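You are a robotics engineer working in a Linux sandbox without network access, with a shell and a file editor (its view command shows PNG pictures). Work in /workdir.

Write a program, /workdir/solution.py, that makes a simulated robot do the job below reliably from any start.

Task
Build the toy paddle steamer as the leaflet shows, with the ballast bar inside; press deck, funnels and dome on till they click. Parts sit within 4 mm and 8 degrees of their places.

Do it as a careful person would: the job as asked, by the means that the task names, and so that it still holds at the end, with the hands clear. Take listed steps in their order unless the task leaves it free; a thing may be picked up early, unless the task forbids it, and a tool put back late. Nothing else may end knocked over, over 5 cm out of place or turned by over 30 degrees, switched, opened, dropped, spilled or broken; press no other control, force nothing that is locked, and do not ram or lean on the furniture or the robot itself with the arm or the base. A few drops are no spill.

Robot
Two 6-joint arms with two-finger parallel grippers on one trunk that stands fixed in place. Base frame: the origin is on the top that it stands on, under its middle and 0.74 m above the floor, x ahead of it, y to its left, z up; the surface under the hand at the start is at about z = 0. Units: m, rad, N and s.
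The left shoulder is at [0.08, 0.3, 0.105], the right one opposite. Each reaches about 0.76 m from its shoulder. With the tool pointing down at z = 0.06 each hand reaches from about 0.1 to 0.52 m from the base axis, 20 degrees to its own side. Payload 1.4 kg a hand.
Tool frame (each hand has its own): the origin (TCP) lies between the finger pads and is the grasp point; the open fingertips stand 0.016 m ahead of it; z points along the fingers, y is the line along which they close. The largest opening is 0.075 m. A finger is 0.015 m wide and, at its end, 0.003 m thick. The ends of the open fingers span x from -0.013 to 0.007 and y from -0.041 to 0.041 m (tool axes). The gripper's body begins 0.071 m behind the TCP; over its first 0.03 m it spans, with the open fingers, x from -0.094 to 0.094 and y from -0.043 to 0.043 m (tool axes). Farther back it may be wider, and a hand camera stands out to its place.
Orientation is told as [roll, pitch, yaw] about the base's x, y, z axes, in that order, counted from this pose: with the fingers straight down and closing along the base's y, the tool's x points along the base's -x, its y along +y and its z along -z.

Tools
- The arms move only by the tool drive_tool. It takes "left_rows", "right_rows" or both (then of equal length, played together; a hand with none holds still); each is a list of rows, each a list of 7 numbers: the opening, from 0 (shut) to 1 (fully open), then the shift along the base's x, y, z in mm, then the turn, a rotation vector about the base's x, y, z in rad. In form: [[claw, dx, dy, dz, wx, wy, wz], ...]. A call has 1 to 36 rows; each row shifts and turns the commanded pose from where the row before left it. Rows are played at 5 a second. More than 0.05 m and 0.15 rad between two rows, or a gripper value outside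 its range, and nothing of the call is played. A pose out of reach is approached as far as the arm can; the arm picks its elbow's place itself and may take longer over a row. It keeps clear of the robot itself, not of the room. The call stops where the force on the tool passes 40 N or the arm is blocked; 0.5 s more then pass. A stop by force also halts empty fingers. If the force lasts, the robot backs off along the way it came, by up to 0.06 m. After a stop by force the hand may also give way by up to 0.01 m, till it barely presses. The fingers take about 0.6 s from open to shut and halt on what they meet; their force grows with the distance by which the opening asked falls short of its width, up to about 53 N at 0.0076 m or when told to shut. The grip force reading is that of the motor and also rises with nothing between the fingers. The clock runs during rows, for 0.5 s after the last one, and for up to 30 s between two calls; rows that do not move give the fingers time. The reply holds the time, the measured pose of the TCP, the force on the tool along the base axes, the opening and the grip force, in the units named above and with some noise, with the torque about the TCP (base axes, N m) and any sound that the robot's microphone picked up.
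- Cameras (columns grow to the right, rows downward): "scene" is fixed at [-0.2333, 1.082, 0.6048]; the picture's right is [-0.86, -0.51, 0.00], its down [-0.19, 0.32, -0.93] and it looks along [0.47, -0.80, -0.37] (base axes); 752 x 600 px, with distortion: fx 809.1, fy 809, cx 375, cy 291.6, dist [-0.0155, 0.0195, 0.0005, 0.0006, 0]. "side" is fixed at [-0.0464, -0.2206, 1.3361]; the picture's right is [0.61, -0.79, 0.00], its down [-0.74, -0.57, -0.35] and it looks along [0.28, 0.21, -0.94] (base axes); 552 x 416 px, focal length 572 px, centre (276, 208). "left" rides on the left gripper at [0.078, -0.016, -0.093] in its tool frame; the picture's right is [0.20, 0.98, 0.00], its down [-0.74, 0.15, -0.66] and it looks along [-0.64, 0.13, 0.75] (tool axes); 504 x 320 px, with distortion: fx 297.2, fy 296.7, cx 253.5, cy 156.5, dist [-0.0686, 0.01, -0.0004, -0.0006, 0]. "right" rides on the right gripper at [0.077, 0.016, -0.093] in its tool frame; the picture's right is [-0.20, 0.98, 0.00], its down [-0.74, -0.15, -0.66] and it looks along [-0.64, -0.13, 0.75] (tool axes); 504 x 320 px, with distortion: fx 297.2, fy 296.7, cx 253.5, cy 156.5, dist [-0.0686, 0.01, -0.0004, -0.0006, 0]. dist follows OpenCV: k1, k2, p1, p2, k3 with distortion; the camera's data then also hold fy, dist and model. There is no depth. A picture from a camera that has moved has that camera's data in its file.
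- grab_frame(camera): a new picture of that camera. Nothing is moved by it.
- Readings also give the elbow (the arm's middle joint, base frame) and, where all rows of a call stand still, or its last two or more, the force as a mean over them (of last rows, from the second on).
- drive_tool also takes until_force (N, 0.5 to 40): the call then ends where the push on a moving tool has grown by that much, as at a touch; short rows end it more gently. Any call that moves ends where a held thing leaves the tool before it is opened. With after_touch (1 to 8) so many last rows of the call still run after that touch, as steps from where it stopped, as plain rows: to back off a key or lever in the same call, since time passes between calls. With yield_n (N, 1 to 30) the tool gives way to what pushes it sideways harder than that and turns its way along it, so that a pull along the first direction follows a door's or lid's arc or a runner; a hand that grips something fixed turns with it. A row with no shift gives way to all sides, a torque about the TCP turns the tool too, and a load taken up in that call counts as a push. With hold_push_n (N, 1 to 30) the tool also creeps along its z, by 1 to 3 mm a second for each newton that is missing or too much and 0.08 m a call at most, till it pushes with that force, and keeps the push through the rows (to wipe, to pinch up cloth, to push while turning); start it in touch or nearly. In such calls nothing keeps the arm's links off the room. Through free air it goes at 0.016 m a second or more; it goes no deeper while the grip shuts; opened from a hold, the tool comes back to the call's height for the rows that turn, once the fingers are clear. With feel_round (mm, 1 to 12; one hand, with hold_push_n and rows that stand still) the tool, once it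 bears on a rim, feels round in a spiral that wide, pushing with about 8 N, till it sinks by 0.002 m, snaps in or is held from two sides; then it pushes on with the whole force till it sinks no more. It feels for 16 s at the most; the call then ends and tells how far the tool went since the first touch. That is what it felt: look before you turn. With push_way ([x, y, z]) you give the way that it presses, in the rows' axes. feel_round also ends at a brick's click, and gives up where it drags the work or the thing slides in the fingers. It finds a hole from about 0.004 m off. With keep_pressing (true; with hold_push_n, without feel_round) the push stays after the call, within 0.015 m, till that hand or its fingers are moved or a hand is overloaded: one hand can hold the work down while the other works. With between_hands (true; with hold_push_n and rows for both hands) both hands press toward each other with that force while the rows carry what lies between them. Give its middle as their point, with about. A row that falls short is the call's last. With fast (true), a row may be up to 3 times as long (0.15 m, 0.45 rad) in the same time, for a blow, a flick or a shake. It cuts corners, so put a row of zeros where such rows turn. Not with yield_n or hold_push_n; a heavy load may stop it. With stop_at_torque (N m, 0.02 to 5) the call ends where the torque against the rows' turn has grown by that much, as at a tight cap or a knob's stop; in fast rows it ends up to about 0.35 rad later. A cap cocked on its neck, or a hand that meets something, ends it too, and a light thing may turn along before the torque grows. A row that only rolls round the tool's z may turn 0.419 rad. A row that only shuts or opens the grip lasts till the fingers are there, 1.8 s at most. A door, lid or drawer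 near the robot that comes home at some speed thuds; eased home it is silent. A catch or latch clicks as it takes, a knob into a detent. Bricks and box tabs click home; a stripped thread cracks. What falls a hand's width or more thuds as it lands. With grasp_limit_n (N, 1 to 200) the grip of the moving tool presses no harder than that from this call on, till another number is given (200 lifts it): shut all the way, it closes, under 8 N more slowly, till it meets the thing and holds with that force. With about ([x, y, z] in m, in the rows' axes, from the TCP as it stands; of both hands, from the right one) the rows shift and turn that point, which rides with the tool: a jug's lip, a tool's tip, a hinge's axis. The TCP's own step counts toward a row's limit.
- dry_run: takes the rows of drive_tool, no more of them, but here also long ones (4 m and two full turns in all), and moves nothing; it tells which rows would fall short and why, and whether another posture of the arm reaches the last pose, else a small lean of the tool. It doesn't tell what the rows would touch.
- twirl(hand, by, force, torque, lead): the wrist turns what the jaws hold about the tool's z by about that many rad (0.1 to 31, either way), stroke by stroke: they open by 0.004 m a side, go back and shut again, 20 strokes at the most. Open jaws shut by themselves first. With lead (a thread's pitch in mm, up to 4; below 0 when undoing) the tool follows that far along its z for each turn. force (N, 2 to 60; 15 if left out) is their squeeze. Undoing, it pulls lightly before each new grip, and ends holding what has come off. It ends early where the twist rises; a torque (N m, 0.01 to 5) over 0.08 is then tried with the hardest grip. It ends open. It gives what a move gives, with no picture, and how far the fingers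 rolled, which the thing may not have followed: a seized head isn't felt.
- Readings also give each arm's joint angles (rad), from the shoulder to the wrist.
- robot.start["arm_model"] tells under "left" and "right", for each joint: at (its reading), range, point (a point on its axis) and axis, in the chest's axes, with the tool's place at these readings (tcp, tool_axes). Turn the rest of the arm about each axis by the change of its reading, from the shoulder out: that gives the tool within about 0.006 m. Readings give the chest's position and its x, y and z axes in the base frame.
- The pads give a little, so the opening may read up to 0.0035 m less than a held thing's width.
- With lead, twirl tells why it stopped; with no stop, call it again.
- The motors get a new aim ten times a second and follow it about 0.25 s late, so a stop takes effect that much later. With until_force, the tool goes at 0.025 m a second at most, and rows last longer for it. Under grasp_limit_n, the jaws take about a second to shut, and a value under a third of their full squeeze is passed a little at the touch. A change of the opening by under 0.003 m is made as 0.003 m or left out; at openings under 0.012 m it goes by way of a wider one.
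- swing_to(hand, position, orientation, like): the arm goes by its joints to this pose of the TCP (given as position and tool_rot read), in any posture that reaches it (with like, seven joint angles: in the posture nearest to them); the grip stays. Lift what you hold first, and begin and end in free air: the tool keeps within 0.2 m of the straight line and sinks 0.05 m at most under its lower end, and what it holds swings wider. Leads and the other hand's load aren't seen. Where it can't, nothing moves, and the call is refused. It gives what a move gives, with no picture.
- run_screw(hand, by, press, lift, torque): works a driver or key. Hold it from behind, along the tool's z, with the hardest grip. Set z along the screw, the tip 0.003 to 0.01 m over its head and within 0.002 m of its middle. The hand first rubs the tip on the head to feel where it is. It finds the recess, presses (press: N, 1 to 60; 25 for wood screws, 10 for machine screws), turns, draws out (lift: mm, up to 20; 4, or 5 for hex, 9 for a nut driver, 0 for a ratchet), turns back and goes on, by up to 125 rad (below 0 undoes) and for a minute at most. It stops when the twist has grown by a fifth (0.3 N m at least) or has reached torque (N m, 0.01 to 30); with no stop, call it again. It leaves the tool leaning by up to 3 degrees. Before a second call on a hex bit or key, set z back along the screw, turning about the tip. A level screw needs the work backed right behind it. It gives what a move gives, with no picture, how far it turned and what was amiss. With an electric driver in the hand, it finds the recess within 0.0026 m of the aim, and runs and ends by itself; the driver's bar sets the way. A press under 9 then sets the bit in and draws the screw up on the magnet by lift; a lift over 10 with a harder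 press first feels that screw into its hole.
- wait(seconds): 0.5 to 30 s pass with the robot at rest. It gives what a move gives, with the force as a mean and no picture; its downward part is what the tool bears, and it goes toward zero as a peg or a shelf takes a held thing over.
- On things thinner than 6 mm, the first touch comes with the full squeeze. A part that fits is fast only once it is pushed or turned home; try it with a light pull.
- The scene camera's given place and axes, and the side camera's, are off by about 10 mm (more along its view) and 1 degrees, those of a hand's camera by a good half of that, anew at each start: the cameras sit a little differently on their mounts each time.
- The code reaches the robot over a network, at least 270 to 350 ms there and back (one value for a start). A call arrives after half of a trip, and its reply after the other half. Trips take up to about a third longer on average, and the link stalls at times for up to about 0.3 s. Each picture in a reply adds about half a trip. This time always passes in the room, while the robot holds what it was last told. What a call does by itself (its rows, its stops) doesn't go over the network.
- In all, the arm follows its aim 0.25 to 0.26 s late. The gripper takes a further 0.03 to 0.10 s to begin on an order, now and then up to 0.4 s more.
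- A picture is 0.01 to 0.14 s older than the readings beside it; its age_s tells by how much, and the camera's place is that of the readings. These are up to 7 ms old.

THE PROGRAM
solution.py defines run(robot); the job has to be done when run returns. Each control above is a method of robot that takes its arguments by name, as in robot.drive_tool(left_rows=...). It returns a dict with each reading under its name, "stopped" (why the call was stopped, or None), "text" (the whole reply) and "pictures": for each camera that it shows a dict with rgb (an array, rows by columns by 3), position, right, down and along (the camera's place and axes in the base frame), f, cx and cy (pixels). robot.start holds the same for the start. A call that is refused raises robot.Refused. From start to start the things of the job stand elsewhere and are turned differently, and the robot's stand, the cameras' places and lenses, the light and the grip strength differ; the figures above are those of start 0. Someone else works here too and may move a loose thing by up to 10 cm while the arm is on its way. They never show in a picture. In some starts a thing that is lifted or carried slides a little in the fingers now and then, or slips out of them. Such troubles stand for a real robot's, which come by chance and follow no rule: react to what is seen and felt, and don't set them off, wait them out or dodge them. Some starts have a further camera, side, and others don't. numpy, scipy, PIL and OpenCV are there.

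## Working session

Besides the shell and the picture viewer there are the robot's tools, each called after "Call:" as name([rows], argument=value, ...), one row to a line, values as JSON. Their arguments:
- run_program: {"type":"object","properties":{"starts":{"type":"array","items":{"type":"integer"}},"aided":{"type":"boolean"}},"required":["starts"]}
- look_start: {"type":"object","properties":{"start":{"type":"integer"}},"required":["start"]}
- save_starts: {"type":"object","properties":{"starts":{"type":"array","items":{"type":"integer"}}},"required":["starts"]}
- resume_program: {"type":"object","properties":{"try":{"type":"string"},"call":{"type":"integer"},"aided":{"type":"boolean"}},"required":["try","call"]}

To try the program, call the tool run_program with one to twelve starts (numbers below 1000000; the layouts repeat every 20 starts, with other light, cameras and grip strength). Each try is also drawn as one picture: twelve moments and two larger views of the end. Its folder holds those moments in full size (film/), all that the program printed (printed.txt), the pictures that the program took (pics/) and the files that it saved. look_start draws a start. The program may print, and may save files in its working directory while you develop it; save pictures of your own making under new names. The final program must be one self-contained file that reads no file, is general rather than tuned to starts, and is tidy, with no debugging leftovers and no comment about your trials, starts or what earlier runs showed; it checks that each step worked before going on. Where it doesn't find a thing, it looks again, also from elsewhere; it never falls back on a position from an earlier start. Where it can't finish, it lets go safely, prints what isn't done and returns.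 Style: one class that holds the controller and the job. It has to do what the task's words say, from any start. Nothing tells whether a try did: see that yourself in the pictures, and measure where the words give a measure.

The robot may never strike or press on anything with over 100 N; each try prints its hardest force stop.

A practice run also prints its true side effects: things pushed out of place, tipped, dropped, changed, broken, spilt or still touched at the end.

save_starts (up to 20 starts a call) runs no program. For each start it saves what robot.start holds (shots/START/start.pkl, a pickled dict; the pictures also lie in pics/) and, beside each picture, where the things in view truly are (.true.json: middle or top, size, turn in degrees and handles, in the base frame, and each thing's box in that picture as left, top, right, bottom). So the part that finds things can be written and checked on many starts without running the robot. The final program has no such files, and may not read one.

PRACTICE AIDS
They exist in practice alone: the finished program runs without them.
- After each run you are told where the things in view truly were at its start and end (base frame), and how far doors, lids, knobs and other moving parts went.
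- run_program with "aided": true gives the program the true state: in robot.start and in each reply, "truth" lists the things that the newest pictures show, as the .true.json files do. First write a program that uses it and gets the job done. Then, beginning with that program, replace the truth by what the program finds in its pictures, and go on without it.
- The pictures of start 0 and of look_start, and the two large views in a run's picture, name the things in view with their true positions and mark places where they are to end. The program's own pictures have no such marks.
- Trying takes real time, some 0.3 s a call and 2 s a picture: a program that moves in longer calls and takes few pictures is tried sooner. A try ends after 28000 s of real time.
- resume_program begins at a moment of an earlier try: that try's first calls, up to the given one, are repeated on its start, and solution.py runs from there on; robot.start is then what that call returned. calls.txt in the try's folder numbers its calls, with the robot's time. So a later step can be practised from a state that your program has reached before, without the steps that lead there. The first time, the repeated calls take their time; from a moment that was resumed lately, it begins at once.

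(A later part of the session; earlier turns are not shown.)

```bash
cd /workdir; cat src/d_vision.py
```

```text
# ---------------------------------------------------------------------------------------------
# Seeing: solid models are matched to the edges and colours of a picture
# ---------------------------------------------------------------------------------------------

DIRECTIONS = 8          # edges are sorted into so many directions
FAINT = 3.0             # grey levels per pixel at which an edge counts half
UNSEEN = 0.3            # what a point scores where it is hidden or outside the picture
SWELLING = 0.4          # pixels by which an outline may seem too wide or too narrow
FEWEST_POINTS = 12      # an outline with fewer points is not matched
MODEL_ERROR = np.array([0.15, 0.15, 0.15, 1.5, 1.5, 1.5]) * 0.001     # of a matched pose, in m and rad
GLINT_ERROR = np.array([0.3, 0.3, 2, 30, 30, 10]) * 0.001             # more of it for steel, z away from the eye
SCATTER = np.random.default_rng(0).normal(size=(600, 6))


def paint_maps(rgb):
    """For each paint, how well every pixel agrees with it, from 0.1 to 1."""
    exposure = -np.log(1 - np.clip(rgb, 1, 255) / 270)
    hue, colour, value = cv2.split(cv2.cvtColor(exposure, cv2.COLOR_RGB2HSV))
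    light = value / np.median(value)
    colour = colour * value / (value + 0.03)
    glare = 0.5 * ramp(value, 1.8, 2.4)

    def tint(middle, width, pale, strong):
        off = np.abs((hue - middle + 180) % 360 - 180)
        return np.maximum(ramp(off, width + 8, width) * ramp(colour, pale, strong), glare)

    maps = np.ones((BULK + 1, *value.shape), np.float32)
    maps[RED] = tint(0, 8, 0.2, 0.45)
    maps[ORANGE] = tint(19, 7, 0.4, 0.65)
    maps[YELLOW] = tint(42, 10, 0.45, 0.7)
    maps[GREEN] = tint(120, 35, 0.15, 0.35)
    maps[BLUE] = tint(230, 23, 0.22, 0.45)
    maps[WOOD] = tint(36, 9, 0.15, 0.35)
    maps[GREY] = ramp(colour, 0.55, 0.25)
    maps[WHITE] = maps[GREY] * ramp(light, 0.2, 0.45)
    maps[BLACK] = ramp(light, 0.9, 0.5)
    maps[HOLE] = ramp(light, 1.1, 0.7)
    maps[NOTHING] = 1 - 0.7 * (maps[[RED, GREEN, BLUE]].max(axis=0) - glare)
    return 0.1 + 0.9 * maps


def edge_strength(across, along):
    """From the squared slopes of the picture across and along a line: is there an edge?"""
    return across / (across + 3 * along + FAINT**2)


def colour_cast(picture):
    """The colour of grey in a picture that shows much of the work board and the fingers."""
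    pixels = picture["rgb"][::4, ::4].reshape(-1, 3) + 1.0
    warmth = np.log(pixels[:, 0] / pixels[:, 2])
    pale = (np.abs(warmth) < 0.6) & (pixels.min(axis=1) > 30) & (pixels.max(axis=1) < 250)
    low, high = np.percentile(warmth[pale], [15, 45])
    grey = pixels[pale & (warmth >= low) & (warmth <= high)].mean(axis=0)
    return grey / grey.mean()


def prepare(picture, grey):
    """A picture without lens distortion and colour cast, with its slopes, edges and paints."""
    focal = np.array([picture["f"], picture.get("fy", picture["f"])])
    middle = np.array([picture["cx"], picture["cy"]])
    lens = np.vstack([np.c_[np.diag(focal), middle], [0, 0, 1]])
    size = picture["rgb"].shape[1::-1]
    bent = cv2.initUndistortRectifyMap(lens, np.array(picture.get("dist", [0] * 5), float), None,
                                       lens, size, cv2.CV_32FC1)
    rgb = cv2.remap(np.float32(picture["rgb"] / grey), *bent, cv2.INTER_CUBIC,
                    borderMode=cv2.BORDER_REPLICATE)
    rgb = cv2.GaussianBlur(rgb, (0, 0), 0.6)
    tones = rgb @ np.float32([[0.3, 0.59, 0.11], [0.35, -0.29, -0.06], [-0.12, -0.23, 0.35]]).T
    right, down = [cv2.Scharr(tones, -1, *order, scale=1 / 32) for order in ((1, 0), (0, 1))]
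    products = np.stack([(a * b).sum(axis=2) for a, b in ((right, right), (right, down), (down, down))])
    angle = np.arange(DIRECTIONS, dtype=np.float32) * np.pi / DIRECTIONS
    across = np.tensordot(np.c_[np.cos(angle)**2, np.sin(2 * angle), np.sin(angle)**2], products, 1)
    return Record(focal=focal, middle=middle, size=np.array(size), slopes=(right, down),
                  edges=np.float16(edge_strength(across, np.roll(across, DIRECTIONS // 2, axis=0))),
                  paints=np.float16(paint_maps(rgb)), light=np.float16(rgb.max(axis=2)), widened={})


def project(view, points):
    return points[..., :2] / np.maximum(points[..., 2:], 0.01) * view.focal + view.middle


def rays_of(view, pixels):
    return np.c_[(pixels - view.middle) / view.focal, np.ones(len(pixels))]


def inside(view, pixels, margin=3):
    return ((pixels > margin) & (pixels < view.size - 1 - margin)).all(axis=-1)


def cells_of(view, pixels):
    """Flat indices of pixels; those outside the picture land on its border."""
    column = np.clip(pixels[..., 0] + 0.5, 0, view.size[0] - 1).astype(np.int32)
    row = np.clip(pixels[..., 1] + 0.5, 0, view.size[1] - 1).astype(np.int32)
    return row * int(view.size[0]) + column


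def look_up(maps, layers, cells):
    return maps.take(cells + layers * maps[0].size)


def cast(view, scene, rays):
    """Where rays from the camera meet a list of (solid, pose): depth, paint, normal and which."""
    depth, normal = np.full(len(rays), 9.0), np.zeros((len(rays), 3))
    paint, owner = np.full(len(rays), NOTHING), np.full(len(rays), -1)
    ways = unit(rays)
    for number, (shape, pose) in enumerate(scene):
        centres = apply(pose, shape.centres)
        near = (centres**2).sum(axis=1)[:, None] - (centres @ ways.T)**2 < shape.radii[:, None]**2
        eye, local = -pose[:3, 3] @ pose[:3, :3], rays @ pose[:3, :3]
        for index in np.flatnonzero(near.any(axis=1)):
            planes, some = shape.pieces[index].planes, np.flatnonzero(near[index])
            facing = local[some] @ planes[:, :3].T + 1e-12
            far = -(planes[:, :3] @ eye + planes[:, 3]) / facing
            entries = np.where(facing < 0, far, -9)
            entry, leave = entries.max(axis=1), np.where(facing > 0, far, 9).min(axis=1)
            hit = (entry > 0) & (entry < leave) & (entry < depth[some])
            some = some[hit]
            depth[some], paint[some], owner[some] = entry[hit], shape.pieces[index].paint, number
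            normal[some] = planes[entries[hit].argmax(axis=1), :3] @ pose[:3, :3].T
    paint[(paint == STEEL) & (normal @ view.camera[2, :3] > 0.7)] = GREY
    return depth, paint, normal, owner


def outline(view, shape, pose, others=(), step=3.0):
    """Points on the edges of a solid that the camera can see, `step` pixels apart."""
    eye = -pose[:3, 3] @ pose[:3, :3]
    facing = np.einsum("eki,ei->ek", shape.beside, eye - shape.ends[:, 0]) > 0
    ends = shape.ends[(facing[:, 0] != facing[:, 1]) | (shape.sharp & facing[:, 0])]
    lengths = norm(np.diff(project(view, apply(pose, ends)), axis=1)[:, 0]).clip(1e-9, 900)
    marks = np.r_[0, np.cumsum(lengths)]
    along = np.arange(step / 2, marks[-1], step)
    edge = np.searchsorted(marks, along) - 1
    tangents = ends[edge, 1] - ends[edge, 0]
    points = ends[edge, 0] + tangents * ((along - marks[edge]) / lengths[edge])[:, None]
    placed = apply(pose, points)
    shown = inside(view, project(view, placed)) & (placed[:, 2] > 0.03)
    points, tangents, distance = points[shown], unit(tangents[shown]), placed[shown, 2]
    pixels, normals = pixels_and_normals(view, pose, points, tangents)

    probes = np.vstack([pixels + normals * offset for offset in (0, -0.6, 0.6, -2.5, 2.5)])
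    met = cast(view, [(shape, pose), *others], rays_of(view, probes))
    depth, paint, normal, owner = [found.reshape(5, len(points), *found.shape[1:]) for found in met]
    folded = (normal[1] * normal[2]).sum(axis=1) < 0.8
    painted = (paint[1] != paint[2]) & (paint[1:3] != BULK).all(axis=0)
    hidden = (depth[0] < distance - 0.0003) | ((owner > 0) & (depth < distance - 0.003)).any(axis=0)
    stepped = np.abs(depth[1] - depth[2]) > 0.004
    keep = (painted | (folded | stepped) & (paint[1] != FINGER)) & ~hidden
    broad = paint[1:3] == paint[3:]
    mirrored = (paint[1:3] == STEEL).any(axis=0) & (paint[1:3] != GREY).all(axis=0)
    weights = np.where(painted & ~mirrored, 1, 0.4) * np.where(broad.all(axis=0), 1, 0.4)
    dark = np.isin(paint, (BLACK, HOLE)).astype(float)
    brighter = np.where(painted, dark[1] - dark[2], (normal[2] - normal[1]) @ view.camera[2, :3])
    return Record(points=points[keep], tangents=tangents[keep], pixels=pixels[keep],
                  normals=normals[keep], paints=np.where(broad, paint[1:3], BULK)[:, keep],
                  weights=weights[keep], brighter=brighter[keep].round(),
                  outward=((owner[1] == 0) * 1.0 - (owner[2] == 0))[keep])


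def pixels_and_normals(view, pose, points, tangents):
    pixels = project(view, apply(pose, points))
    along = unit(project(view, apply(pose, points + tangents * 1e-4)) - pixels)
    return pixels, along[..., ::-1] * [-1, 1]


def pixel_slopes(view, pose, line):
    """How far each outline point moves across its edge with each of the pose's six numbers."""
    placed = apply(pose, line.points)
    sideways = line.normals * view.focal / placed[:, 2:]
    away = -(sideways * placed[:, :2]).sum(axis=1) / placed[:, 2]
    slopes = np.c_[sideways, away] @ pose[:3, :3]
    return np.c_[slopes, np.cross(line.points, slopes)]


def support(view, line, pixels, normals, slack, free=None):
    """For many placings of an outline, the share of it with fitting edges and paints close by."""
    slack = 1 if slack < 2 else 3 if slack < 5 else 7
    if slack not in view.widened:
        disc = cv2.getStructuringElement(cv2.MORPH_ELLIPSE, (2 * slack + 1,) * 2)
        view.widened[slack] = np.stack([cv2.blur(cv2.dilate(np.uint8(255 * layer), disc), disc.shape)
                                        for layer in (*view.paints, *view.edges.clip(0, 1))])
    maps, cells = view.widened[slack], cells_of(view, pixels)
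    direction = np.round(np.arctan2(normals[:, 1], normals[:, 0]) * DIRECTIONS / np.pi).astype(int)
    score = np.float32(255.0**-3)
    for layers in (*line.paints, len(view.paints) + direction % DIRECTIONS):
        score = score * look_up(maps, layers, cells)
    shown = inside(view, pixels) if free is None else free.take(cells)
    return np.where(shown, score, UNSEEN) @ line.weights / line.weights.sum()


def rough_match(view, line, pose, covariance, doubt):
    """Tries many poses that the covariance allows, closing in on the best of them."""
    some = slice(None, None, len(line.points) // 120 + 1)
    few = Record(paints=line.paints[:, some], weights=line.weights[some])
    root = np.linalg.cholesky(covariance)
    best = np.zeros((1, 6))
    for scale in (1.2, 0.5, 0.2):
        tried = np.vstack([best, np.resize(best, SCATTER.shape) + scale * SCATTER])
        pixels = project(view, apply(pose @ motion(tried @ root.T), line.points[some]))
        score = 60 * support(view, few, pixels, line.normals[some], doubt * scale / 2)
        best = tried[np.argsort((tried**2).sum(axis=1) / 2 - score)[:12]]
    return pose @ motion(root @ best[0])


def edges_near(view, line, reach):
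    """The strongest edges on a short line across each outline point: offsets and strengths."""
    offsets = np.arange(-reach - 1, reach + 2)
    pixels = np.float32(line.pixels[:, None] + line.normals[:, None] * offsets[:, None])
    right, down = [cv2.remap(slope, pixels, None, cv2.INTER_CUBIC) for slope in view.slopes]
    cos, sin = line.normals.T[:, :, None, None]
    rise = cos * right + sin * down
    across, along = norm(rise), norm(cos * down - sin * right)
    before, here, after = across[:, :-2], across[:, 1:-1], across[:, 2:]
    strength = edge_strength(here**2, along[:, 1:-1]**2) * ((here > before) & (here >= after))
    strength[rise[:, 1:-1, 0] * line.brighter[:, None] < 0] *= 0.15
    places = offsets[1:-1] + ((before - after) / np.minimum(before - 2 * here + after, -1e-6) / 2).clip(-1, 1)
    for paints, side in zip(line.paints, (-2, 2)):
        beside = line.pixels[:, None] + line.normals[:, None] * (places[..., None] + side)
        strength = strength * look_up(view.paints, paints[:, None], cells_of(view, beside))
    strength = strength * np.sqrt(here / ((here * strength).max(axis=1, keepdims=True) + 1e-6)).clip(0, 1)
    best = np.argsort(-strength, axis=1)[:, :3]
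    return np.take_along_axis(places, best, 1), np.take_along_axis(strength, best, 1)


def fine_match(view, line, pose, offset, stiffness, width, tries):
    """Pulls an outline onto the edges within about `width` pixels, from several starts at once.

    `offset` is how far the pose already is from the expected one, `stiffness` what draws it back.
    Shading makes a thing look a little fatter or thinner; that is a seventh unknown.
    """
    places, strengths = edges_near(view, line, int(3 * width))
    slopes = np.c_[pixel_slopes(view, pose, line), line.outward]
    offset, stiffness = np.r_[offset, 0], block_diag(stiffness, SWELLING**-2)
    loose = inverse(stiffness + 2 * slopes.T @ slopes / len(slopes) / width**2)
    steps = SCATTER[:tries, :6] @ np.linalg.cholesky(loose).T[:6]
    steps[0] = 0
    for blur in np.geomspace(0.8 * width, max(0.3 * width, 0.8), 7):
        misses = places - (steps @ slopes.T)[..., None]
        shares = strengths * np.exp(-0.5 * (misses / blur)**2)
        found = shares.sum(axis=2)
        trust = 0.5 / blur * line.weights / (found + 0.15)
        information = (slopes.T * (trust * found)[:, None]) @ slopes
        pull = (trust * (shares * misses).sum(axis=2)) @ slopes - (offset + steps) @ stiffness
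        steps = steps + np.linalg.solve(information + stiffness, pull[..., None])[..., 0]
    length = line.weights.sum()
    share = (strengths * np.exp(-0.5 * misses**2)).sum(axis=2).clip(0, 0.7) @ line.weights / (0.7 * length)
    surprise = ((offset + steps) @ stiffness * (offset + steps)).sum(axis=1)
    best = np.argmax(share - surprise / 200)
    told, mixed = information[best, :6, :6], information[best, 6, :6]
    told = told - np.outer(mixed, mixed) / (information[best, 6, 6] + stiffness[6, 6])
    return Record(pose=pose @ motion(steps[best, :6]), information=told, surprise=surprise[best],
                  length=length, share=share[best])


def match(view, shape, pose, covariance, others):
    """Fits a solid to a picture, from an expected pose in the camera's frame and its covariance.

    Gives the pose, what the picture tells about it (an information matrix), how far it is from
    the expected one, the length of the outline and the share of it that was found; or None if
    too little of the solid is in sight.
    """
    line = outline(view, shape, pose, others)
    if len(line.points) < FEWEST_POINTS:
        return None
    slopes = pixel_slopes(view, pose, line)
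    doubt = np.sqrt(((slopes @ covariance) * slopes).sum(axis=1).mean())
    fit = Record(pose=rough_match(view, line, pose, covariance, doubt) if doubt > 2.5 else pose)
    for width, tries in [(5.0, 24)] * int(doubt > 5) + [(2.6, 24), (1.4, 1)]:
        if fit.pose is not pose:
            line = outline(view, shape, fit.pose, others)
        if len(line.points) < FEWEST_POINTS:
            return None
        offset = vector_of(inverse(pose) @ fit.pose)
        fit = fine_match(view, line, fit.pose, offset, inverse(covariance), width, tries)
    return fit


def hole_shades(view, shape, pose, others):
    """For each hole of a solid that is in plain view, its brightness as a share of that around it."""
    shades = []
    for hole in shape.pieces:
        if hole.paint == HOLE and shape.pieces[0].paint != BLACK:
            facing = -unit(point_of(pose, hole.centre)) @ pose[:3, 2]
            half = np.ptp(hole.corners, axis=0) / 2
            rings = lathe([(1.8, 0), (half[0] / MM + 2.6, 0)], sides=8) * MM
            pixels = project(view, apply(pose, rings + hole.centre + [0, 0, np.sign(facing) * half[2]]))
            _, paint, _, owner = cast(view, [(shape, pose), *others], rays_of(view, pixels))
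            if abs(facing) > 0.22 and (paint[:8] == HOLE).all() and (inside(view, pixels) & (owner == 0)).all():
                light = view.light.take(cells_of(view, pixels)) + 5.0
                shades.append(np.percentile(light[:8], 30) / np.percentile(light[8:], 30))
    return np.array(shades)


def free_pixels(view, scene):
    """A mask of the pixels that none of the solids covers, without the picture's border."""
    covered = np.zeros(view.size[::-1], np.uint8)
    for shape, pose in scene:
        for part in shape.pieces:
            pixels = project(view, apply(pose, part.corners)).round().astype(np.int32)
            cv2.fillConvexPoly(covered, cv2.convexHull(pixels), 1)
    return cv2.dilate(covered, np.ones((5, 5)), borderValue=1) == 0


def sketch(view, shape, pose):
    """A coarse outline of a solid as seen from about that side, with dots of paint inside it."""
    side = tuple(np.round(5 * unit(-pose[:3, 3] @ pose[:3, :3] - shape.centre)).astype(int))
    key = side, np.argmax(np.abs((view.camera @ pose)[2, :3]))
    if key not in shape.sketches:
        facing = (shift([0, 0, shape.radius * view.focal[0] / 50])
                  @ swing(unit(np.array(side)), DOWN) @ shift(-shape.centre))
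        view = Record(**{**vars(view), "camera": view.camera @ pose @ inverse(facing)})
        step = len(outline(view, shape, facing).points) / 20
        line = shape.sketches[key] = outline(view, shape, facing, step=step)
        rays = rays_of(view, view.middle + 35 * SCATTER[:, :2])
        depth, paint = cast(view, [(shape, facing)], rays)[:2]
        some = np.flatnonzero(paint != NOTHING)[:24]
        line.dots, line.dot_paints = apply(inverse(facing), rays[some] * depth[some, None]), paint[some]
    return shape.sketches[key]


def resting(shape, rest):
    """The pose of a solid that lies that way on the plane z = 0, over the origin."""
    centre = point_of(rest, shape.centre)
    return shift([-centre[0], -centre[1], -apply(rest, shape.corners)[:, 2].min()]) @ rest


def headings(thing, rest, count):
    """Turns about the vertical, a full circle in `count` steps, but only those that differ."""
    same = np.sum((rest @ thing.twins @ rest.T)[:, 2, 2] > 0.999)
    return turn(Z, np.arange(max(count // same, 1)) * 2 * np.pi / count)


def seed_pixels(view, paint, size, free):
    """Pixels where a thing of that paint and radius may be: with edges both ways around them."""
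    around = np.ones((2 * int(size) + 5,) * 2, np.uint8)
    edged = np.stack([cv2.dilate(np.uint8(free & (layer > 0.75)), around) for layer in view.edges])
    cornered = (edged & np.roll(edged, DIRECTIONS // 2, axis=0)).any(axis=0)
    painted = cv2.blur(np.float32(np.where(free, view.paints[paint], 0.3)), (int(size * 0.4) + 1,) * 2) > 0.5
    painted = cv2.dilate(np.uint8(painted), np.ones((int(size) + 3,) * 2, np.uint8))
    stride = int(np.clip(0.07 * size + 1.5, 2, 6))
    return np.argwhere((painted & cornered)[::stride, ::stride])[:, ::-1] * stride


def guesses(view, thing, rests, free, allowed):
    """Slides a thing's outline over a picture, in every heading; gives (score, pose) pairs.

    `free` masks the pixels that no known thing covers; `allowed` tells of places on the board's
    level whether the thing may be there.
    """
    shape, eye, to_camera = thing.shape, view.camera[:3, 3], inverse(view.camera)
    size = shape.radius * view.focal[0] / max(eye[2], 0.12)
    seeds = seed_pixels(view, shape.pieces[0].paint, size, free)
    rays = rays_of(view, seeds) @ view.camera[:3, :3].T
    seeds, rays = seeds[rays[:, 2] < -0.3], rays[rays[:, 2] < -0.3]
    found = []
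    for rest in rests:
        lying = headings(thing, rest, 36) @ lifted(resting(shape, rest), BOARD_TOP)
        height = point_of(lying[0], shape.centre)[2]
        places = (eye + rays * (height - eye[2]) / rays[:, 2:]) * [1, 1, 0]
        tiles = np.where(allowed(places), (seeds // 80) @ [1, 100], -1)
        for tile in np.unique(tiles[tiles >= 0]):
            some = np.flatnonzero(tiles == tile)
            middle = some[np.argmin(norm(seeds[some] - seeds[some].mean(axis=0)))]
            steps = np.float32(seeds[some] - seeds[middle])[:, None]
            for pose in lying:
                seen = to_camera @ shift(places[middle]) @ pose
                line = sketch(view, shape, seen)
                dots = cells_of(view, np.float32(project(view, apply(seen, line.dots))) + steps)
                filled = np.where(free.take(dots), look_up(view.paints, line.dot_paints, dots), 0.5).mean(axis=1)
                fair = np.flatnonzero(filled > 0.52)
                if len(fair):
                    pixels, normals = pixels_and_normals(view, seen, line.points, line.tangents)
                    pixels = np.float32(pixels) + steps[fair]
                    scores = filled[fair] * support(view, line, pixels, normals, 0.07 * size, free)
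                    found.append((scores.max(), shift(places[some[fair[scores.argmax()]]]) @ pose))
    return found


def gap(thing, one, other):
    """How far a thing's corners are apart in two poses, at most, with its best twin."""
    corners = thing.shape.corners[::len(thing.shape.corners) // 24 + 1]
    return norm(apply(one @ thing.twins, corners) - apply(other, corners)).max(axis=1).min()


def merit(fit):
    """The share of the outline that was found, less a fine for being far from the expected."""
    return fit.share - max(fit.surprise - 12, 0) / 80


def learned(shared, doubt, fit):
    """By how much a match shrinks a covariance that has `shared` in common with the pose."""
    less = shared @ np.linalg.solve(np.eye(6) + fit.information @ doubt, fit.information) @ shared.T
    return (less + less.T) / 2


def leeway(thing, pose, deviations, axes=None):
    """A covariance for a thing's pose, from deviations about its centre in the given axes."""
    frame = shift(thing.shape.centre)
    frame[:3, :3] = pose[:3, :3].T if axes is None else pose[:3, :3].T @ axes[:3, :3]
    covariance = spread(frame, deviations)
    if is_round(thing):
        covariance[5] = covariance[:, 5] = 0
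    return covariance + 1e-10 * np.eye(6)


def match_error(thing, pose):
    """The covariance that is left of even the best match, for a pose in the camera's frame."""
    glint = leeway(thing, pose, GLINT_ERROR, swing(-DOWN, unit(pose[:3, 3])))
    return np.diag(MODEL_ERROR**2) + is_steel(thing) * glint


def is_steel(thing):
    return thing.shape.pieces[0].paint == STEEL


def is_round(thing):
    return len(getattr(thing, "twins", ())) >= len(ROUND)
```

```bash
cd /workdir; cat src/e_filter.py src/f_find.py
```

```text
# ---------------------------------------------------------------------------------------------
# The controller and the job
# ---------------------------------------------------------------------------------------------

# Standard deviations in m and rad, for the six numbers of a pose or for the six joints.
JOINT_OFFSET = np.array([15, 15, 20, 70, 30, 40]) * 0.001
JOINT_PLAY = np.array([3, 1.5, 1.5, 3, 3, 3]) * 0.001
BACKLASH = np.array([2.2, 0.8, 0.5, 1, 0.7, 0.5]) * 0.001
FOOT_OFFSET = np.array([40, 15, 15, 10, 18, 1]) * 0.001
CAMERA_OFFSET = np.array([3.5, 3.5, 10, 9, 9, 9]) * 0.001
FINGER_ERROR = np.array([0.25, 0.15, 0.25, 6, 6, 6]) * 0.001
VIEW_ERROR = np.array([2.5, 2.5, 1.5, 6, 6, 6]) * 0.001
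LYING_FLAT = np.array([4, 4, 0.2, 3, 3, 120]) * 0.001
LYING_ANYHOW = np.array([4, 4, 4, 220, 220, 120]) * 0.001
NUDGED = np.array([7, 7, 0.1, 1, 1, 100]) * 0.001
SHOVED = np.array([20, 20, 0.1, 0.3, 0.3, 120]) * 0.001
FIRST_VIEW_ERROR = np.array([12, 12, 15, 60, 60, 10]) * 0.001
IN_HAND = np.array([0.8, 0.3, 0.8, 12, 25, 12]) * 0.001
SLID = np.array([4, 0.1, 4, 20, 200, 20]) * 0.001
SWUNG = np.array([3, 3, 4, 40, 40, 400]) * 0.001
TOUCHED = np.array([0.6, 0.6, 0, 0, 0, 4]) * 0.001
RELEASED = np.array([1.5, 1.5, 2, 40, 40, 40]) * 0.001

GRIP_FORCE = 50         # N
JAW_PLAY = 0.01         # by how much the open fingers are wider than the part
STOP_COST = 4.0         # what the planner charges for putting a part down on the way
HOVER = 0.006           # how far above its place a part is lined up
IN_SIGHT = 0.52         # share of its outline that has to be found for a thing to be recognised
STILL_THERE = 0.42      # the same for a thing that is just where it is expected
WELL_SEEN = 80          # points of outline by which the boat has to be found when a part is put on
MOST_TAPS = 14          # how often a part is tapped on its place before it is gripped anew
MOST_REFUSALS = 80      # how many grasps may turn out to be too near the robot's own body
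MOST_TRIES = 12         # how often work on one part is taken up before the job is given up


class SteamerBuilder:
    """Keeps track of the arms and the parts, moves the arms and builds the steamer."""

    def __init__(self, robot):
        self.robot = robot
        self.state, self.covariance = np.zeros(0), np.zeros((0, 0))
        self.arms = [self.new_arm(hand) for hand in SIDES]
        self.board = item("work board", solid((GREY, box(*BOARD_HALF / MM, (0, BOARD_TOP / MM)))))
        self.hull = item("hull", hull_solid())
        self.parts = leaflet_steps()
        self.things = [self.hull, *self.parts, self.board]
        named = {thing.name: thing for thing in self.things}
        for thing in self.things:
            thing.carrier = named.get(thing.carrier)
            thing.slot, thing.parent, thing.local = self.new_slot(np.zeros((6, 6))), None, None
        self.fixtures, self.fences = [], [thinned(trunk_solid().points, 0.008)]
        self.at_work, self.dice = self.parts[0], np.random.default_rng(0)
        self.read(robot.start)
        for arm in self.arms:       # an arm's errors turn its tool, but hardly shift it
            slopes = self.between(None, arm)[1][:3]
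            shared = self.covariance @ slopes.T
            self.covariance -= shared @ np.linalg.solve(slopes @ shared + 0.004**2 * np.eye(3), shared.T)

    # -----------------------------------------------------------------------------------------
    # What is known: a tree of frames, each with six numbers in one Kalman filter
    # -----------------------------------------------------------------------------------------

    def new_slot(self, covariance):
        self.state = np.r_[self.state, np.zeros(6)]
        self.covariance = block_diag(self.covariance, covariance)
        return slice(len(self.state) - 6, len(self.state))

    def new_arm(self, hand):
        def frame(parent, local, covariance):
            return Record(parent=parent, local=local, slot=self.new_slot(covariance))

        side, tool = SIDES[hand], read_tool(self.robot.start, hand)
        arm = frame(None, np.eye(4), spread(shift([0.06, 0.3 * side, 0.105]), FOOT_OFFSET))
        arm.hand, arm.side, arm.command, arm.claw = hand, side, backward(side, tool), 1.0
        arm.offset, arm.play, arm.backlash = [self.new_slot(np.diag(deviations**2))
                                              for deviations in (JOINT_OFFSET, JOINT_PLAY, BACKLASH)]
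        mount = inverse(tool) @ read_camera(self.robot.start["pictures"][hand])
        arm.camera = frame(arm, mount, np.diag(CAMERA_OFFSET**2))
        arm.fingers = frame(arm, np.eye(4), np.diag(FINGER_ERROR**2))
        arm.looked_from, arm.grey = arm.command, np.ones(3)
        arm.sticking, arm.in_step = np.zeros((2, 6)), True
        arm.load, arm.way_out, arm.chances = None, None, 0
        return arm

    def read(self, reply):
        for arm in self.arms:
            arm.q = read_joints(reply, arm.hand)
            arm.friction = friction(arm.side, arm.q)
            arm.opening, arm.force = reply[arm.hand + "_width"], np.array(reply[arm.hand + "_force"])
        for sound in re.findall("snap|click|pop", str(reply.get("heard"))):
            self.at_work.clicked = self.at_work.clicks and sound != "pop"

    def joint_errors(self, arm, state):
        """How far the joints truly are from their readings."""
        pulled = np.clip((arm.command - arm.q) / arm.friction, -1, 1)
        return (state[..., arm.offset] + state[..., arm.play]
                - pulled * (BACKLASH + state[..., arm.backlash]))

    def pose_of(self, frame, state=None):
        """The true pose of a thing, a camera or an arm's tool, as well as it is known."""
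        if frame is None:
            return np.eye(4)
        state = self.state if state is None else state
        pose = self.pose_of(frame.parent, state) @ frame.local @ motion(state[..., frame.slot])
        if hasattr(frame, "hand"):
            pose = pose @ forward(frame.side, frame.q + self.joint_errors(frame, state))
        return pose

    def relative(self, one, other, state=None):
        return inverse(self.pose_of(one, state)) @ self.pose_of(other, state)

    def between(self, one, other):
        """The pose of one frame in another, and how it changes with the filter's state."""
        count = len(self.state)
        states = self.state + 1e-5 * np.eye(count + 1, count, -1)
        poses = self.relative(one, other, states)
        return poses[0], vector_of(inverse(poses[0]) @ poses[1:]).T / 1e-5

    def put(self, thing, parent, pose, deviations, axes=None):
        """Starts afresh with a thing: it is at about this pose, and goes with that parent."""
        thing.parent, thing.local = parent, inverse(self.pose_of(parent)) @ pose
        self.state[thing.slot] = self.covariance[thing.slot] = self.covariance[:, thing.slot] = 0
        self.unsettle(thing, deviations, axes)

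    def unsettle(self, thing, deviations, axes=None):
        """Allows for a thing having moved by about so much."""
        self.covariance[thing.slot, thing.slot] += leeway(thing, self.pose_of(thing), deviations, axes)

    def settle(self, part):
        """Takes into account that a part in its seat lies level and at the seat's height."""
        up = np.outer(part.seat[2, :3], part.seat[2, :3])
        seated = Record(information=block_diag(up / 0.0004**2, (np.eye(3) - up) / 0.005**2))
        shared = self.covariance[:, part.slot]
        self.covariance = self.covariance - learned(shared, shared[part.slot], seated)
        self.state -= self.covariance[:, part.slot] @ seated.information @ self.state[part.slot]

    def known(self):
        return [thing for thing in self.things if thing.local is not None]

    def solids(self, without=None):
        """The shapes and poses of all that is known to stand on the board or the table."""
        left_out = [self.board.name, *getattr(without, "members", [])]
        return ([(thing.shape, self.pose_of(thing)) for thing in self.known() if thing.name not in left_out]
                + [(shape, self.pose_of(self.board) @ pose) for shape, pose in self.fixtures])

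    def scene(self, view, without=None):
        """The solids in a view with their poses in the camera's frame."""
        solids = [(shape, inverse(view.camera) @ pose) for shape, pose in self.solids(without)]
        return solids if without is view.arm.fingers else solids + [view.fingers]

    def track(self, view, thing, moved=None, axes=None):
        """Matches a thing in the newest view and learns from it; tells whether it is there.

        Gives None if too little of it can be seen.  If it is not where it should be, it is
        looked for as far off as `moved` allows.
        """
        camera = view.arm.camera
        expected, slopes = self.between(camera, thing)
        others, noise = self.scene(view, thing), match_error(thing, expected)
        doubt = slopes @ self.covariance @ slopes.T + noise
        fit = match(view, thing.shape, expected, doubt, others)
        if fit is None:
            return None
        if moved is not None and merit(fit) < 0.7:
            wider = doubt + leeway(thing, self.pose_of(thing), moved, axes)
            other = match(view, thing.shape, expected, wider, others)
            if other and merit(other) > max(merit(fit) + 0.1, IN_SIGHT):
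                self.unsettle(thing, moved, axes)
                fit = other
        thing.fit = fit
        if merit(fit) < STILL_THERE:
            return False
        before = self.state.copy()
        for _ in range(2):
            expected, slopes = self.between(camera, thing)
            shared = self.covariance @ slopes.T
            doubt = slopes @ shared + noise
            change = vector_of(inverse(expected) @ fit.pose) + slopes @ (self.state - before)
            self.state = before + shared @ np.linalg.solve(doubt, change)
        self.covariance -= learned(shared, doubt, fit)
        view.camera = self.pose_of(camera)
        return True

    def new_view(self, arm, picture):
        """Makes a picture ready for matching; the joints' play has changed on the way here."""
        kept = 0.95 * np.exp(-norm(arm.q - arm.looked_from) / 0.6)
        arm.looked_from = arm.q
        self.state[arm.play] *= kept
        self.covariance[arm.play] *= kept
        self.covariance[:, arm.play] *= kept
        sway = backward(arm.side, shift(0.12 * self.state[arm.slot][:3]) @ forward(arm.side, arm.q)) - arm.q
        self.covariance[arm.play, arm.play] += (1 - kept**2) * (np.diag(JOINT_PLAY**2) + np.outer(sway, sway))
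        arm.fingers.shape = finger_solid(round(arm.opening, 4))
        view = prepare(picture, arm.grey)
        view.arm, view.camera = arm, self.pose_of(arm.camera)
        view.error = VIEW_ERROR * max(view.camera[2, 3], 0.15) / 0.25
        view.fingers = arm.fingers.shape, inverse(view.camera) @ self.pose_of(arm)
        return view

    # -----------------------------------------------------------------------------------------
    # Finding things
    # -----------------------------------------------------------------------------------------

    def on_board(self, points):
        """How far points are inside the work board's rim; below zero they are beside it."""
        if self.board.local is None:
            return np.ones(points.shape[:-1])
        board = self.pose_of(self.board)
        return (BOARD_HALF - np.abs((points - board[:3, 3]) @ board[:3, :2])).min(axis=-1)

    def way_to_lie(self, thing, pose, eye):
        """For a guess made at the board's height: flat on it, flat on the table, or aslant."""
        rim = self.on_board(apply(pose, thing.shape.corners))
        if not thing.stand and rim.min() > 0.004:
            return pose, LYING_FLAT
        if not thing.stand and rim.max() < -0.01:
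            ray = point_of(pose, thing.shape.centre) - eye
            return shift(-ray / ray[2] * BOARD_TOP) @ pose, LYING_FLAT
        return pose, LYING_ANYHOW

    def weigh(self, thing, pose, deviations, views):
        """Follows a guess through several views and adds up what speaks for it."""
        covariance = leeway(thing, pose, deviations)
        length = found = holes = 0
        for view in views:
            expected = inverse(view.camera) @ pose
            doubt = covariance + leeway(thing, pose, view.error) + match_error(thing, expected)
            fit = match(view, thing.shape, expected, doubt, self.scene(view, thing))
            if fit:
                length, found = length + fit.length, found + fit.length * merit(fit)
            if found <= 0.8 * IN_SIGHT * length:
                break
            if fit and merit(fit) > IN_SIGHT:
                shades = hole_shades(view, thing.shape, fit.pose, self.scene(view, thing))
                holes += np.interp(shades, [0.65, 0.95], [12, -20]).sum()
                change = vector_of(inverse(expected) @ fit.pose)
                pose = pose @ motion(covariance @ np.linalg.solve(doubt, change))
                covariance = covariance - learned(covariance, doubt, fit)
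        return Record(pose=pose, deviations=deviations, share=found / (length + 4),
                      evidence=found - IN_SIGHT * length + holes)

    def recognise(self, thing, views, rests, allowed):
        """The poses at which the views may show a thing, the likeliest first."""
        tried = []
        for view in views:
            free = free_pixels(view, self.scene(view, thing))
            tried += [(*guess, view) for guess in guesses(view, thing, rests, free, allowed)]
        tried.sort(key=lambda guess: -guess[0])
        taken, results = [], []
        for score, pose, view in tried:
            most, weakest = (8, 0.7) if any(result.share > 0.68 for result in results) else (30, 0.5)
            if len(taken) >= most or score < max(0.2, weakest * tried[0][0]):
                break
            if all(gap(thing, pose, other) > 0.5 * thing.shape.radius for other in taken):
                taken.append(pose)
                in_turn = [view] + [other for other in views if other is not view]
                way = self.way_to_lie(thing, pose, view.camera[:3, 3])
                results.append(self.weigh(thing, *way, in_turn))
        return sorted(results, key=lambda result: -result.evidence)

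    def mosaic(self, views, points, measure):
        """The mean of a map of the views at points in space; zero where none shows them."""
        total, count = np.zeros((2, *points.shape[:-1]))
        for view in views:
            cells = cells_of(view, project(view, apply(inverse(view.camera), points)))
            shown = free_pixels(view, self.scene(view)).take(cells)
            total, count = total + shown * measure(view).take(cells), count + shown
        return total / np.maximum(count, 1)

    def find_furniture(self, views):
        """Finds the grey work board, and the leaflet that leans back from its far edge."""
        cell = 0.004
        floor = np.moveaxis(np.mgrid[0.1:0.7:cell, -0.7:0.7:cell, BOARD_TOP:1][..., 0], 0, -1)
        grey = self.mosaic(views, floor, lambda view: (view.paints[WOOD] < 0.4) - 0.5)
        votes = cv2.blur(grey, tuple((2 * BOARD_HALF[::-1] / cell).astype(int)),
                         borderType=cv2.BORDER_CONSTANT)
        board = shift(floor.reshape(-1, 3)[votes.argmax()] * [1, 1, 0])
        self.put(self.board, None, board, np.array([5, 5, 0.1, 0.3, 0.3, 15]) * 0.001)

        leaning = shift([BOARD_HALF[0] + 0.003, 0, 0]) @ turn(Y, 0.47)
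        sheet = np.moveaxis(np.mgrid[0:1, -0.6:0.6:cell, 0.03:0.15:cell][:, 0], 0, -1)
        printed = self.mosaic(views, apply(board @ leaning, sheet), lambda view: cv2.dilate(
            np.float32(view.edges.max(axis=0) > 0.8), np.ones((15, 15))) - 0.55)
        votes = np.convolve(printed.mean(axis=1), np.ones(int(0.42 / cell)), "same")
        self.leaflet = shift([0, sheet[votes.argmax(), 0, 1], 0]) @ leaning
        self.fixtures.append((solid((WHITE, box((0, 4), 215, (0, 305)))), self.leaflet))

    def within_reach(self, places):
        """Tells of places on the table whether they are in front of the robot and the leaflet."""
        free = (np.abs(places[:, 0] - 0.36) < 0.28) & (np.abs(places[:, 1]) < 0.6)
        if self.board.local is not None:
            foot = (self.pose_of(self.board) @ self.leaflet)[:3, 3]
            free &= (places[:, 0] < foot[0]) | (np.abs(places[:, 1] - foot[1]) > 0.21)
        return free

    def fence_off(self):
        """Keeps the hands off the ends of the table beyond the kit, where other things lie."""
        points = np.vstack([apply(self.pose_of(thing), thing.shape.corners) for thing in self.known()])
        bank = np.vstack([box((0, 650), (65, 200), (0,)), box((0, 650), (125, 200), (80,))])
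        banks = solid(*[(BLACK, (bank + [0, (side * points[:, 1]).max() / MM, 0]) * [1, side, 1])
                        for side in (1, -1)])
        self.fences.append(thinned(banks.points, 0.008))

    # -----------------------------------------------------------------------------------------
    # Looking
    # -----------------------------------------------------------------------------------------

    def centre_of(self, thing):
        return point_of(self.pose_of(thing), thing.shape.centre)

    def aboard(self, thing):
        return thing is self.hull or (thing.local is not None and thing.parent is thing.carrier is not None)

    def free_arms(self):
        return [arm for arm in self.arms if not arm.load]

    def look(self, arm, skip=None):
        """Takes a picture with a hand's camera and matches the load, the boat and what lies near."""
        picture = self.robot.grab_frame(camera=arm.hand)["pictures"][arm.hand]
        arm.q = backward(arm.side, read_camera(picture) @ inverse(arm.camera.local))
        view, tool = self.new_view(arm, picture), self.pose_of(arm)
        for thing in self.things:
            thing.seen = None
        if arm.load:
            self.put(arm.load, arm, tool @ arm.hold, IN_HAND, tool)
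            arm.load.seen = self.track(view, arm.load, SLID, tool)
            if arm.load.seen is False and arm.opening < 0.01:
                arm.load.seen = self.track(view, arm.load, SWUNG)
            hold = self.relative(arm, arm.load)
            if arm.load.seen and (arm.load.fit.surprise > 8 or gap(arm.load, arm.hold, hold) > 0.003):
                arm.hold = hold
        for thing in self.known():
            near = norm(self.centre_of(thing) - tool[:3, 3]) < 0.13 + thing.shape.radius
            loose = thing.parent is None and thing is not self.board
            if thing is not skip and (self.aboard(thing) or loose and near):
                thing.seen = self.track(view, thing, NUDGED if loose else None)
        return view

    def survey(self):
        """Looks over the whole table with the cameras of the free hands."""
        views = []
        for arm in self.free_arms():
            for q in LOOKOUTS:
                self.travel(arm, q, 0.002)
                views.append(self.look(arm))
            self.travel(arm, PARKED)
        return views

    def viewpoint(self, thing, arms, earlier):
        """The arm and posture for a clear view of a thing, from another side than earlier views."""
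        target, radius = self.centre_of(thing), thing.shape.radius
        surroundings = self.surroundings()
        outward, lean, roll = np.mgrid[-0.4:1:0.2, -0.3:0.4:0.3, -1.9:2:0.38].reshape(3, -1)
        options = []
        for arm in arms:
            heading = np.arctan2(target[1] - 0.3 * arm.side, target[0] - 0.06)
            aim = point_of(arm.camera.local, (0.16 + radius) * unit(np.array([0, -0.15, 1])))
            tools = (shift(target) @ turn(Z, heading) @ turn(Y, -outward) @ turn(X, lean)
                     @ turn(Z, roll) @ FINGERS_DOWN @ shift(-aim))
            q = self.readings_for(arm, tools)
            sight = unit(point_of(tools, arm.camera.local[:3, 3]) - target)
            line = target + sight[:, None] * (radius + np.linspace(0.012, 0.15, 15))[:, None]
            cost = (3 * np.abs(np.arcsin(sight[:, 2]) - 0.9) + 0.15 * norm(q - arm.q)
                    + 100 * np.maximum(0.05 - joint_room(q), 0)
                    + ramp(self.at_work.tries, 2, 6) * self.dice.random(len(q))
                    + 20 * ramp(self.clearance(arm, tools, surroundings), 0.025, 0.005)
                    + 2 * ramp(surroundings.query(line, eps=0.1)[0].min(axis=1), 0.012, 0.002))
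            for view in earlier:
                cost += 4 * ramp(sight @ unit(view.camera[:3, 3] - target), 0.6, 1)
            options.append((cost.min(), arm, self.posture_for(arm, tools[cost.argmin()])))
        return min(options, key=lambda option: option[0])[1:]

    def view_from_side(self, thing, arms, views, skip=None):
        """Adds a close view of a thing, from a new side, to the views."""
        arm, q = self.viewpoint(thing, arms, views)
        self.travel(arm, q, FULL_OPENING)
        views.append(self.look(arm, skip))

    def examine(self, part, pose):
        """Has a close look at where a part seems to be, till it is clear how it lies; tells whether it is there."""
        def rank(result):
            usual = ((result.pose @ part.twins)[:, 2, :3] @ part.rests[:part.usual, 2, :3].T).max() > 0.7
            return result.evidence * (1 + 0.1 * (result.deviations is LYING_FLAT) + 0.2 * usual)

        self.put(part, None, pose, LYING_ANYHOW)
        centre, views = self.centre_of(part), []
        turned_over = shift(part.shape.centre) @ UPSIDE_DOWN @ shift(-part.shape.centre)
        self.view_from_side(part, self.arms, views, skip=part)
        while len(views) < 4:
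            self.view_from_side(part, [views[0].arm], views, skip=part)
            results = self.recognise(part, views, part.rests, lambda places: norm((places - centre)[:, :2]) < 0.03)
            results += [self.weigh(part, guess, LYING_ANYHOW, views) for guess in (pose, pose @ turned_over)]
            best = max(results, key=rank)
            rivals = [rank(result) for result in results if gap(part, result.pose, best.pose) > 0.015]
            if best.share < IN_SIGHT or rank(best) > max(rivals, default=0) + 12:
                break
        self.put(part, None, best.pose, best.deviations)
        if best.share > IN_SIGHT + 0.12 * is_steel(part) and self.track(views[-1], part):
            return True
        part.local = None
        return False

    def locate(self, part):
        """Makes sure of where a part lies; searches the table if it is not where it was."""
        if part.local is not None and self.examine(part, self.pose_of(part)):
            return
        guessed = self.recognise(part, self.survey(), part.rests, self.within_reach)
        if not any(self.examine(part, guess.pose) for guess in guessed[:4]):
            raise RuntimeError(f"the {part.name} is nowhere to be seen")

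    def find_boat(self, views):
        """Looks for the hull, with all that is on it, anywhere on the board; tells whether it is there."""
        aboard = [part for part in self.parts if self.aboard(part)]
        placed = [(self.hull, np.eye(4))] + [(part, self.relative(self.hull, part)) for part in aboard]
        boat = item("boat", solid(*[(piece.paint, apply(pose, piece.corners) / MM)
                                    for thing, pose in placed for piece in thing.shape.pieces]))
        boat.members = [thing.name for thing, _ in placed]
        found = self.recognise(boat, views, boat.rests, self.within_reach)
        found += [self.weigh(boat, guess.pose, SHOVED, views) for guess in found[:4]]
        found.sort(key=lambda guess: -guess.evidence)
        if not found or found[0].share < STILL_THERE:
            return False
        pose = found[0].pose
        pose = shift([*pose[:2, 3], BOARD_TOP]) @ turn(Z, np.arctan2(pose[1, 0], pose[0, 0]))
        self.put(self.hull, None, pose, SHOVED)
        return True

    def find_parts(self, views):
        """Notes where the views show the loose parts, the brightly painted ones first.

        A part whose place is known is only moved on clearly better evidence.
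        """
        for part in sorted(self.parts, key=lambda part: part.shape.pieces[0].paint):
            if part.parent is not None:
                continue
            for guess in self.recognise(part, views, part.rests[:part.usual], self.within_reach)[:1]:
                if part.local is not None:
                    old = self.weigh(part, self.pose_of(part), LYING_FLAT, views)
                    if guess.share < IN_SIGHT + 0.1 or guess.evidence < old.evidence + 10:
                        continue
                self.put(part, None, guess.pose, guess.deviations)

    def first_views(self, lookouts):
        """Pictures from high up, taken while nothing is known about the table."""
        views = []
        for arm in self.arms:
            self.follow(arm, [LOOKOUTS[2]])
            arm.grey = colour_cast(self.robot.grab_frame(camera=arm.hand)["pictures"][arm.hand])
            for q in lookouts:
                self.follow(arm, [q])
                views.append(self.look(arm))
                views[-1].error = FIRST_VIEW_ERROR
            self.follow(arm, [PARKED])
        return views

    def get_bearings(self):
        """Finds the hull, which both arms take their bearings from, and then all other things."""
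        for arm in self.arms:
            self.track(self.new_view(arm, self.robot.start["pictures"][arm.hand]), arm.fingers)
        for arm in self.arms:
            arm.claw = 0.002 / FULL_OPENING
            self.follow(arm, [PARKED])
        if not any(self.find_boat(self.first_views(LOOKOUTS[some])) for some in ([2, 1], [0, 3, 4])):
            raise RuntimeError("the hull is nowhere to be seen")
        for arm in self.arms:
            self.travel(arm, LOOKOUTS[2])
            views = [self.look(arm)]
            for _ in range(2):
                self.view_from_side(self.hull, [arm], views)
        views = self.survey()
        self.find_furniture(views)
        self.find_parts(views)
```

```bash
cd /workdir/dev; ls -t *.py | head -30; cat ed.py; cat tail.py; cat h3.py | head -60; cat pl.py; cat sh.sh
```

```text
q9.py
q8.py
cl.py
core.py
e7.py
q7.py
pl.py
rec.py
q2.py
q6.py
q5.py
q4.py
q3.py
q1.py
e6.py
h4.py
h3.py
e5.py
h2.py
e4.py
o5.py
lk.py
taps.py
h1.py
zr.py
o4.py
o3.py
o2.py
tail_dry.py
o1.py
def sub(p,a,b):
    p='/workdir/'+p;s=open(p).read();assert a in s,(p,a);open(p,'w').write(s.replace(a,b))
def fn(p,name,new):
    """replace a whole def"""
    import re
    p='/workdir/'+p;s=open(p).read();m=re.search(r'^( *)def %s\(.*?(?=^\n+(?: {0,%%d}\S|\Z)|\Z)'%name%len(re.search(r'^( *)def %s\('%name,s,re.M)[1]),s,re.M|re.S)
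    open(p,'w').write(s[:m.start()]+(new.strip('\n')+'\n'+s[m.end():] if new else s[m.end():].lstrip('\n')))


def run(robot):
    import sys
    sys.path.insert(0, '/workdir/dev')
    import rec
    b, go = rec.instrument(globals(), robot)
    go(lambda b: b.build())
from lk import *
np.set_printoptions(precision=1,suppress=True,linewidth=170)
for n in(205,219):
    b,v=look('021_start46',n);print(told(b),vector_of(inverse(v.arm.carried_as)@v.arm.hold)*1000)
b,v=look('021_start40',663);t=time.time();print(b.find_boat([v]),b.centre_of(b.hull)*1000,time.time()-t)
def ex(run,name,ns):
    b=state(run,f'look_{ns[0]}');t=b.by[name];T=b.pose_of(t);it=iter(ns)
    def vfs(thing,arms,views,skip=None):
        try:views.append(look(run,next(it))[1])
        except StopIteration:print('wants more',end=' ');views.append(views[-1])
    b.view_from_side=vfs;o=SteamerBuilder.recognise
    def rc(*a):
        r=o(b,*a);print(' '.join('%.2f:%.0f%s'%(x.share,x.evidence,'' if x.deviations is LYING_FLAT else 't') for x in r[:4]),end=' | ');return r
    b.recognise=rc;r=b.examine(t,T);P=b.pose_of(t);print(run[-2:],name,r,P[:3,3]*1000,P[:3,2])
ex('021_start43','barrel',(224,226));ex('021_start43','barrel',(246,248));ex('021_start43','barrel',(523,525));ex('021_start43','barrel',(1412,1414))
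ex('021_start46','cabin',(372,374));ex('021_start49','roof',(395,397));ex('021_start49','roof',(458,460))
"""plan from snapshots with a fake dry_run: pl.py run ..."""
from lk import *
np.set_printoptions(precision=2,suppress=True,linewidth=170)
import re
for run in sys.argv[1:]:
    seen=set();tot=0
    for m in re.finditer(r'plan ([a-z ]+) #(\d+)(?:x(\d+))? (\w+ cost ([\d.]+) w\d+ tilt \d+) stop (.)',open(f'../runs/{run}/log.txt').read()):
        name,n=m[1],int(m[2])-int(m[3] or 1)
        if name in seen:continue
        seen.add(name);b=state(run,'plan_%d'%n);p=b.by[name.split()[0]];t=time.time()
        asked=[0];b.make_room_for=lambda arm:asked.append(1);b.robot.dry_run=lambda **k:dict(text='')
        try:r=b.plan(p);T=b.pose_of(p)@r.tool;new='%s cost %.2f w%.0f tilt %.0f'%(r.arm.hand,r.cost,r.width*1000,np.degrees(np.arccos(-T[2,2])))
        except RuntimeError as e:print(run,name,e,sum(asked),'%.1fs'%(time.time()-t));continue
        tot+=time.time()-t
        if abs(r.cost-float(m[5]))>.3 or sum(asked)>1:print(run[-2:],name,m[4],m[6]=='(','->',new,r.stop is not None,'own %.0f'%(b.own_room(r.arm,T,.05)*1000),'asked',sum(asked),'%.1fs'%(time.time()-t))
    print('  total %.0f'%tot)
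#!/bin/sh
# sh.sh run lo hi [width]: log lines between two call numbers
awk -v lo=$2 -v hi=$3 '{if(match($0,/#[0-9]+/))n=substr($0,RSTART+1,RLENGTH-1)+0; if(n>=lo&&n<=hi)print}' /workdir/runs/$1/log.txt | sed 's/  */ /g;s/\[ /[/g;s/ \]/]/g;s/\. / /g;s/\.\]/]/g' | cut -c1-${4:-200}
```

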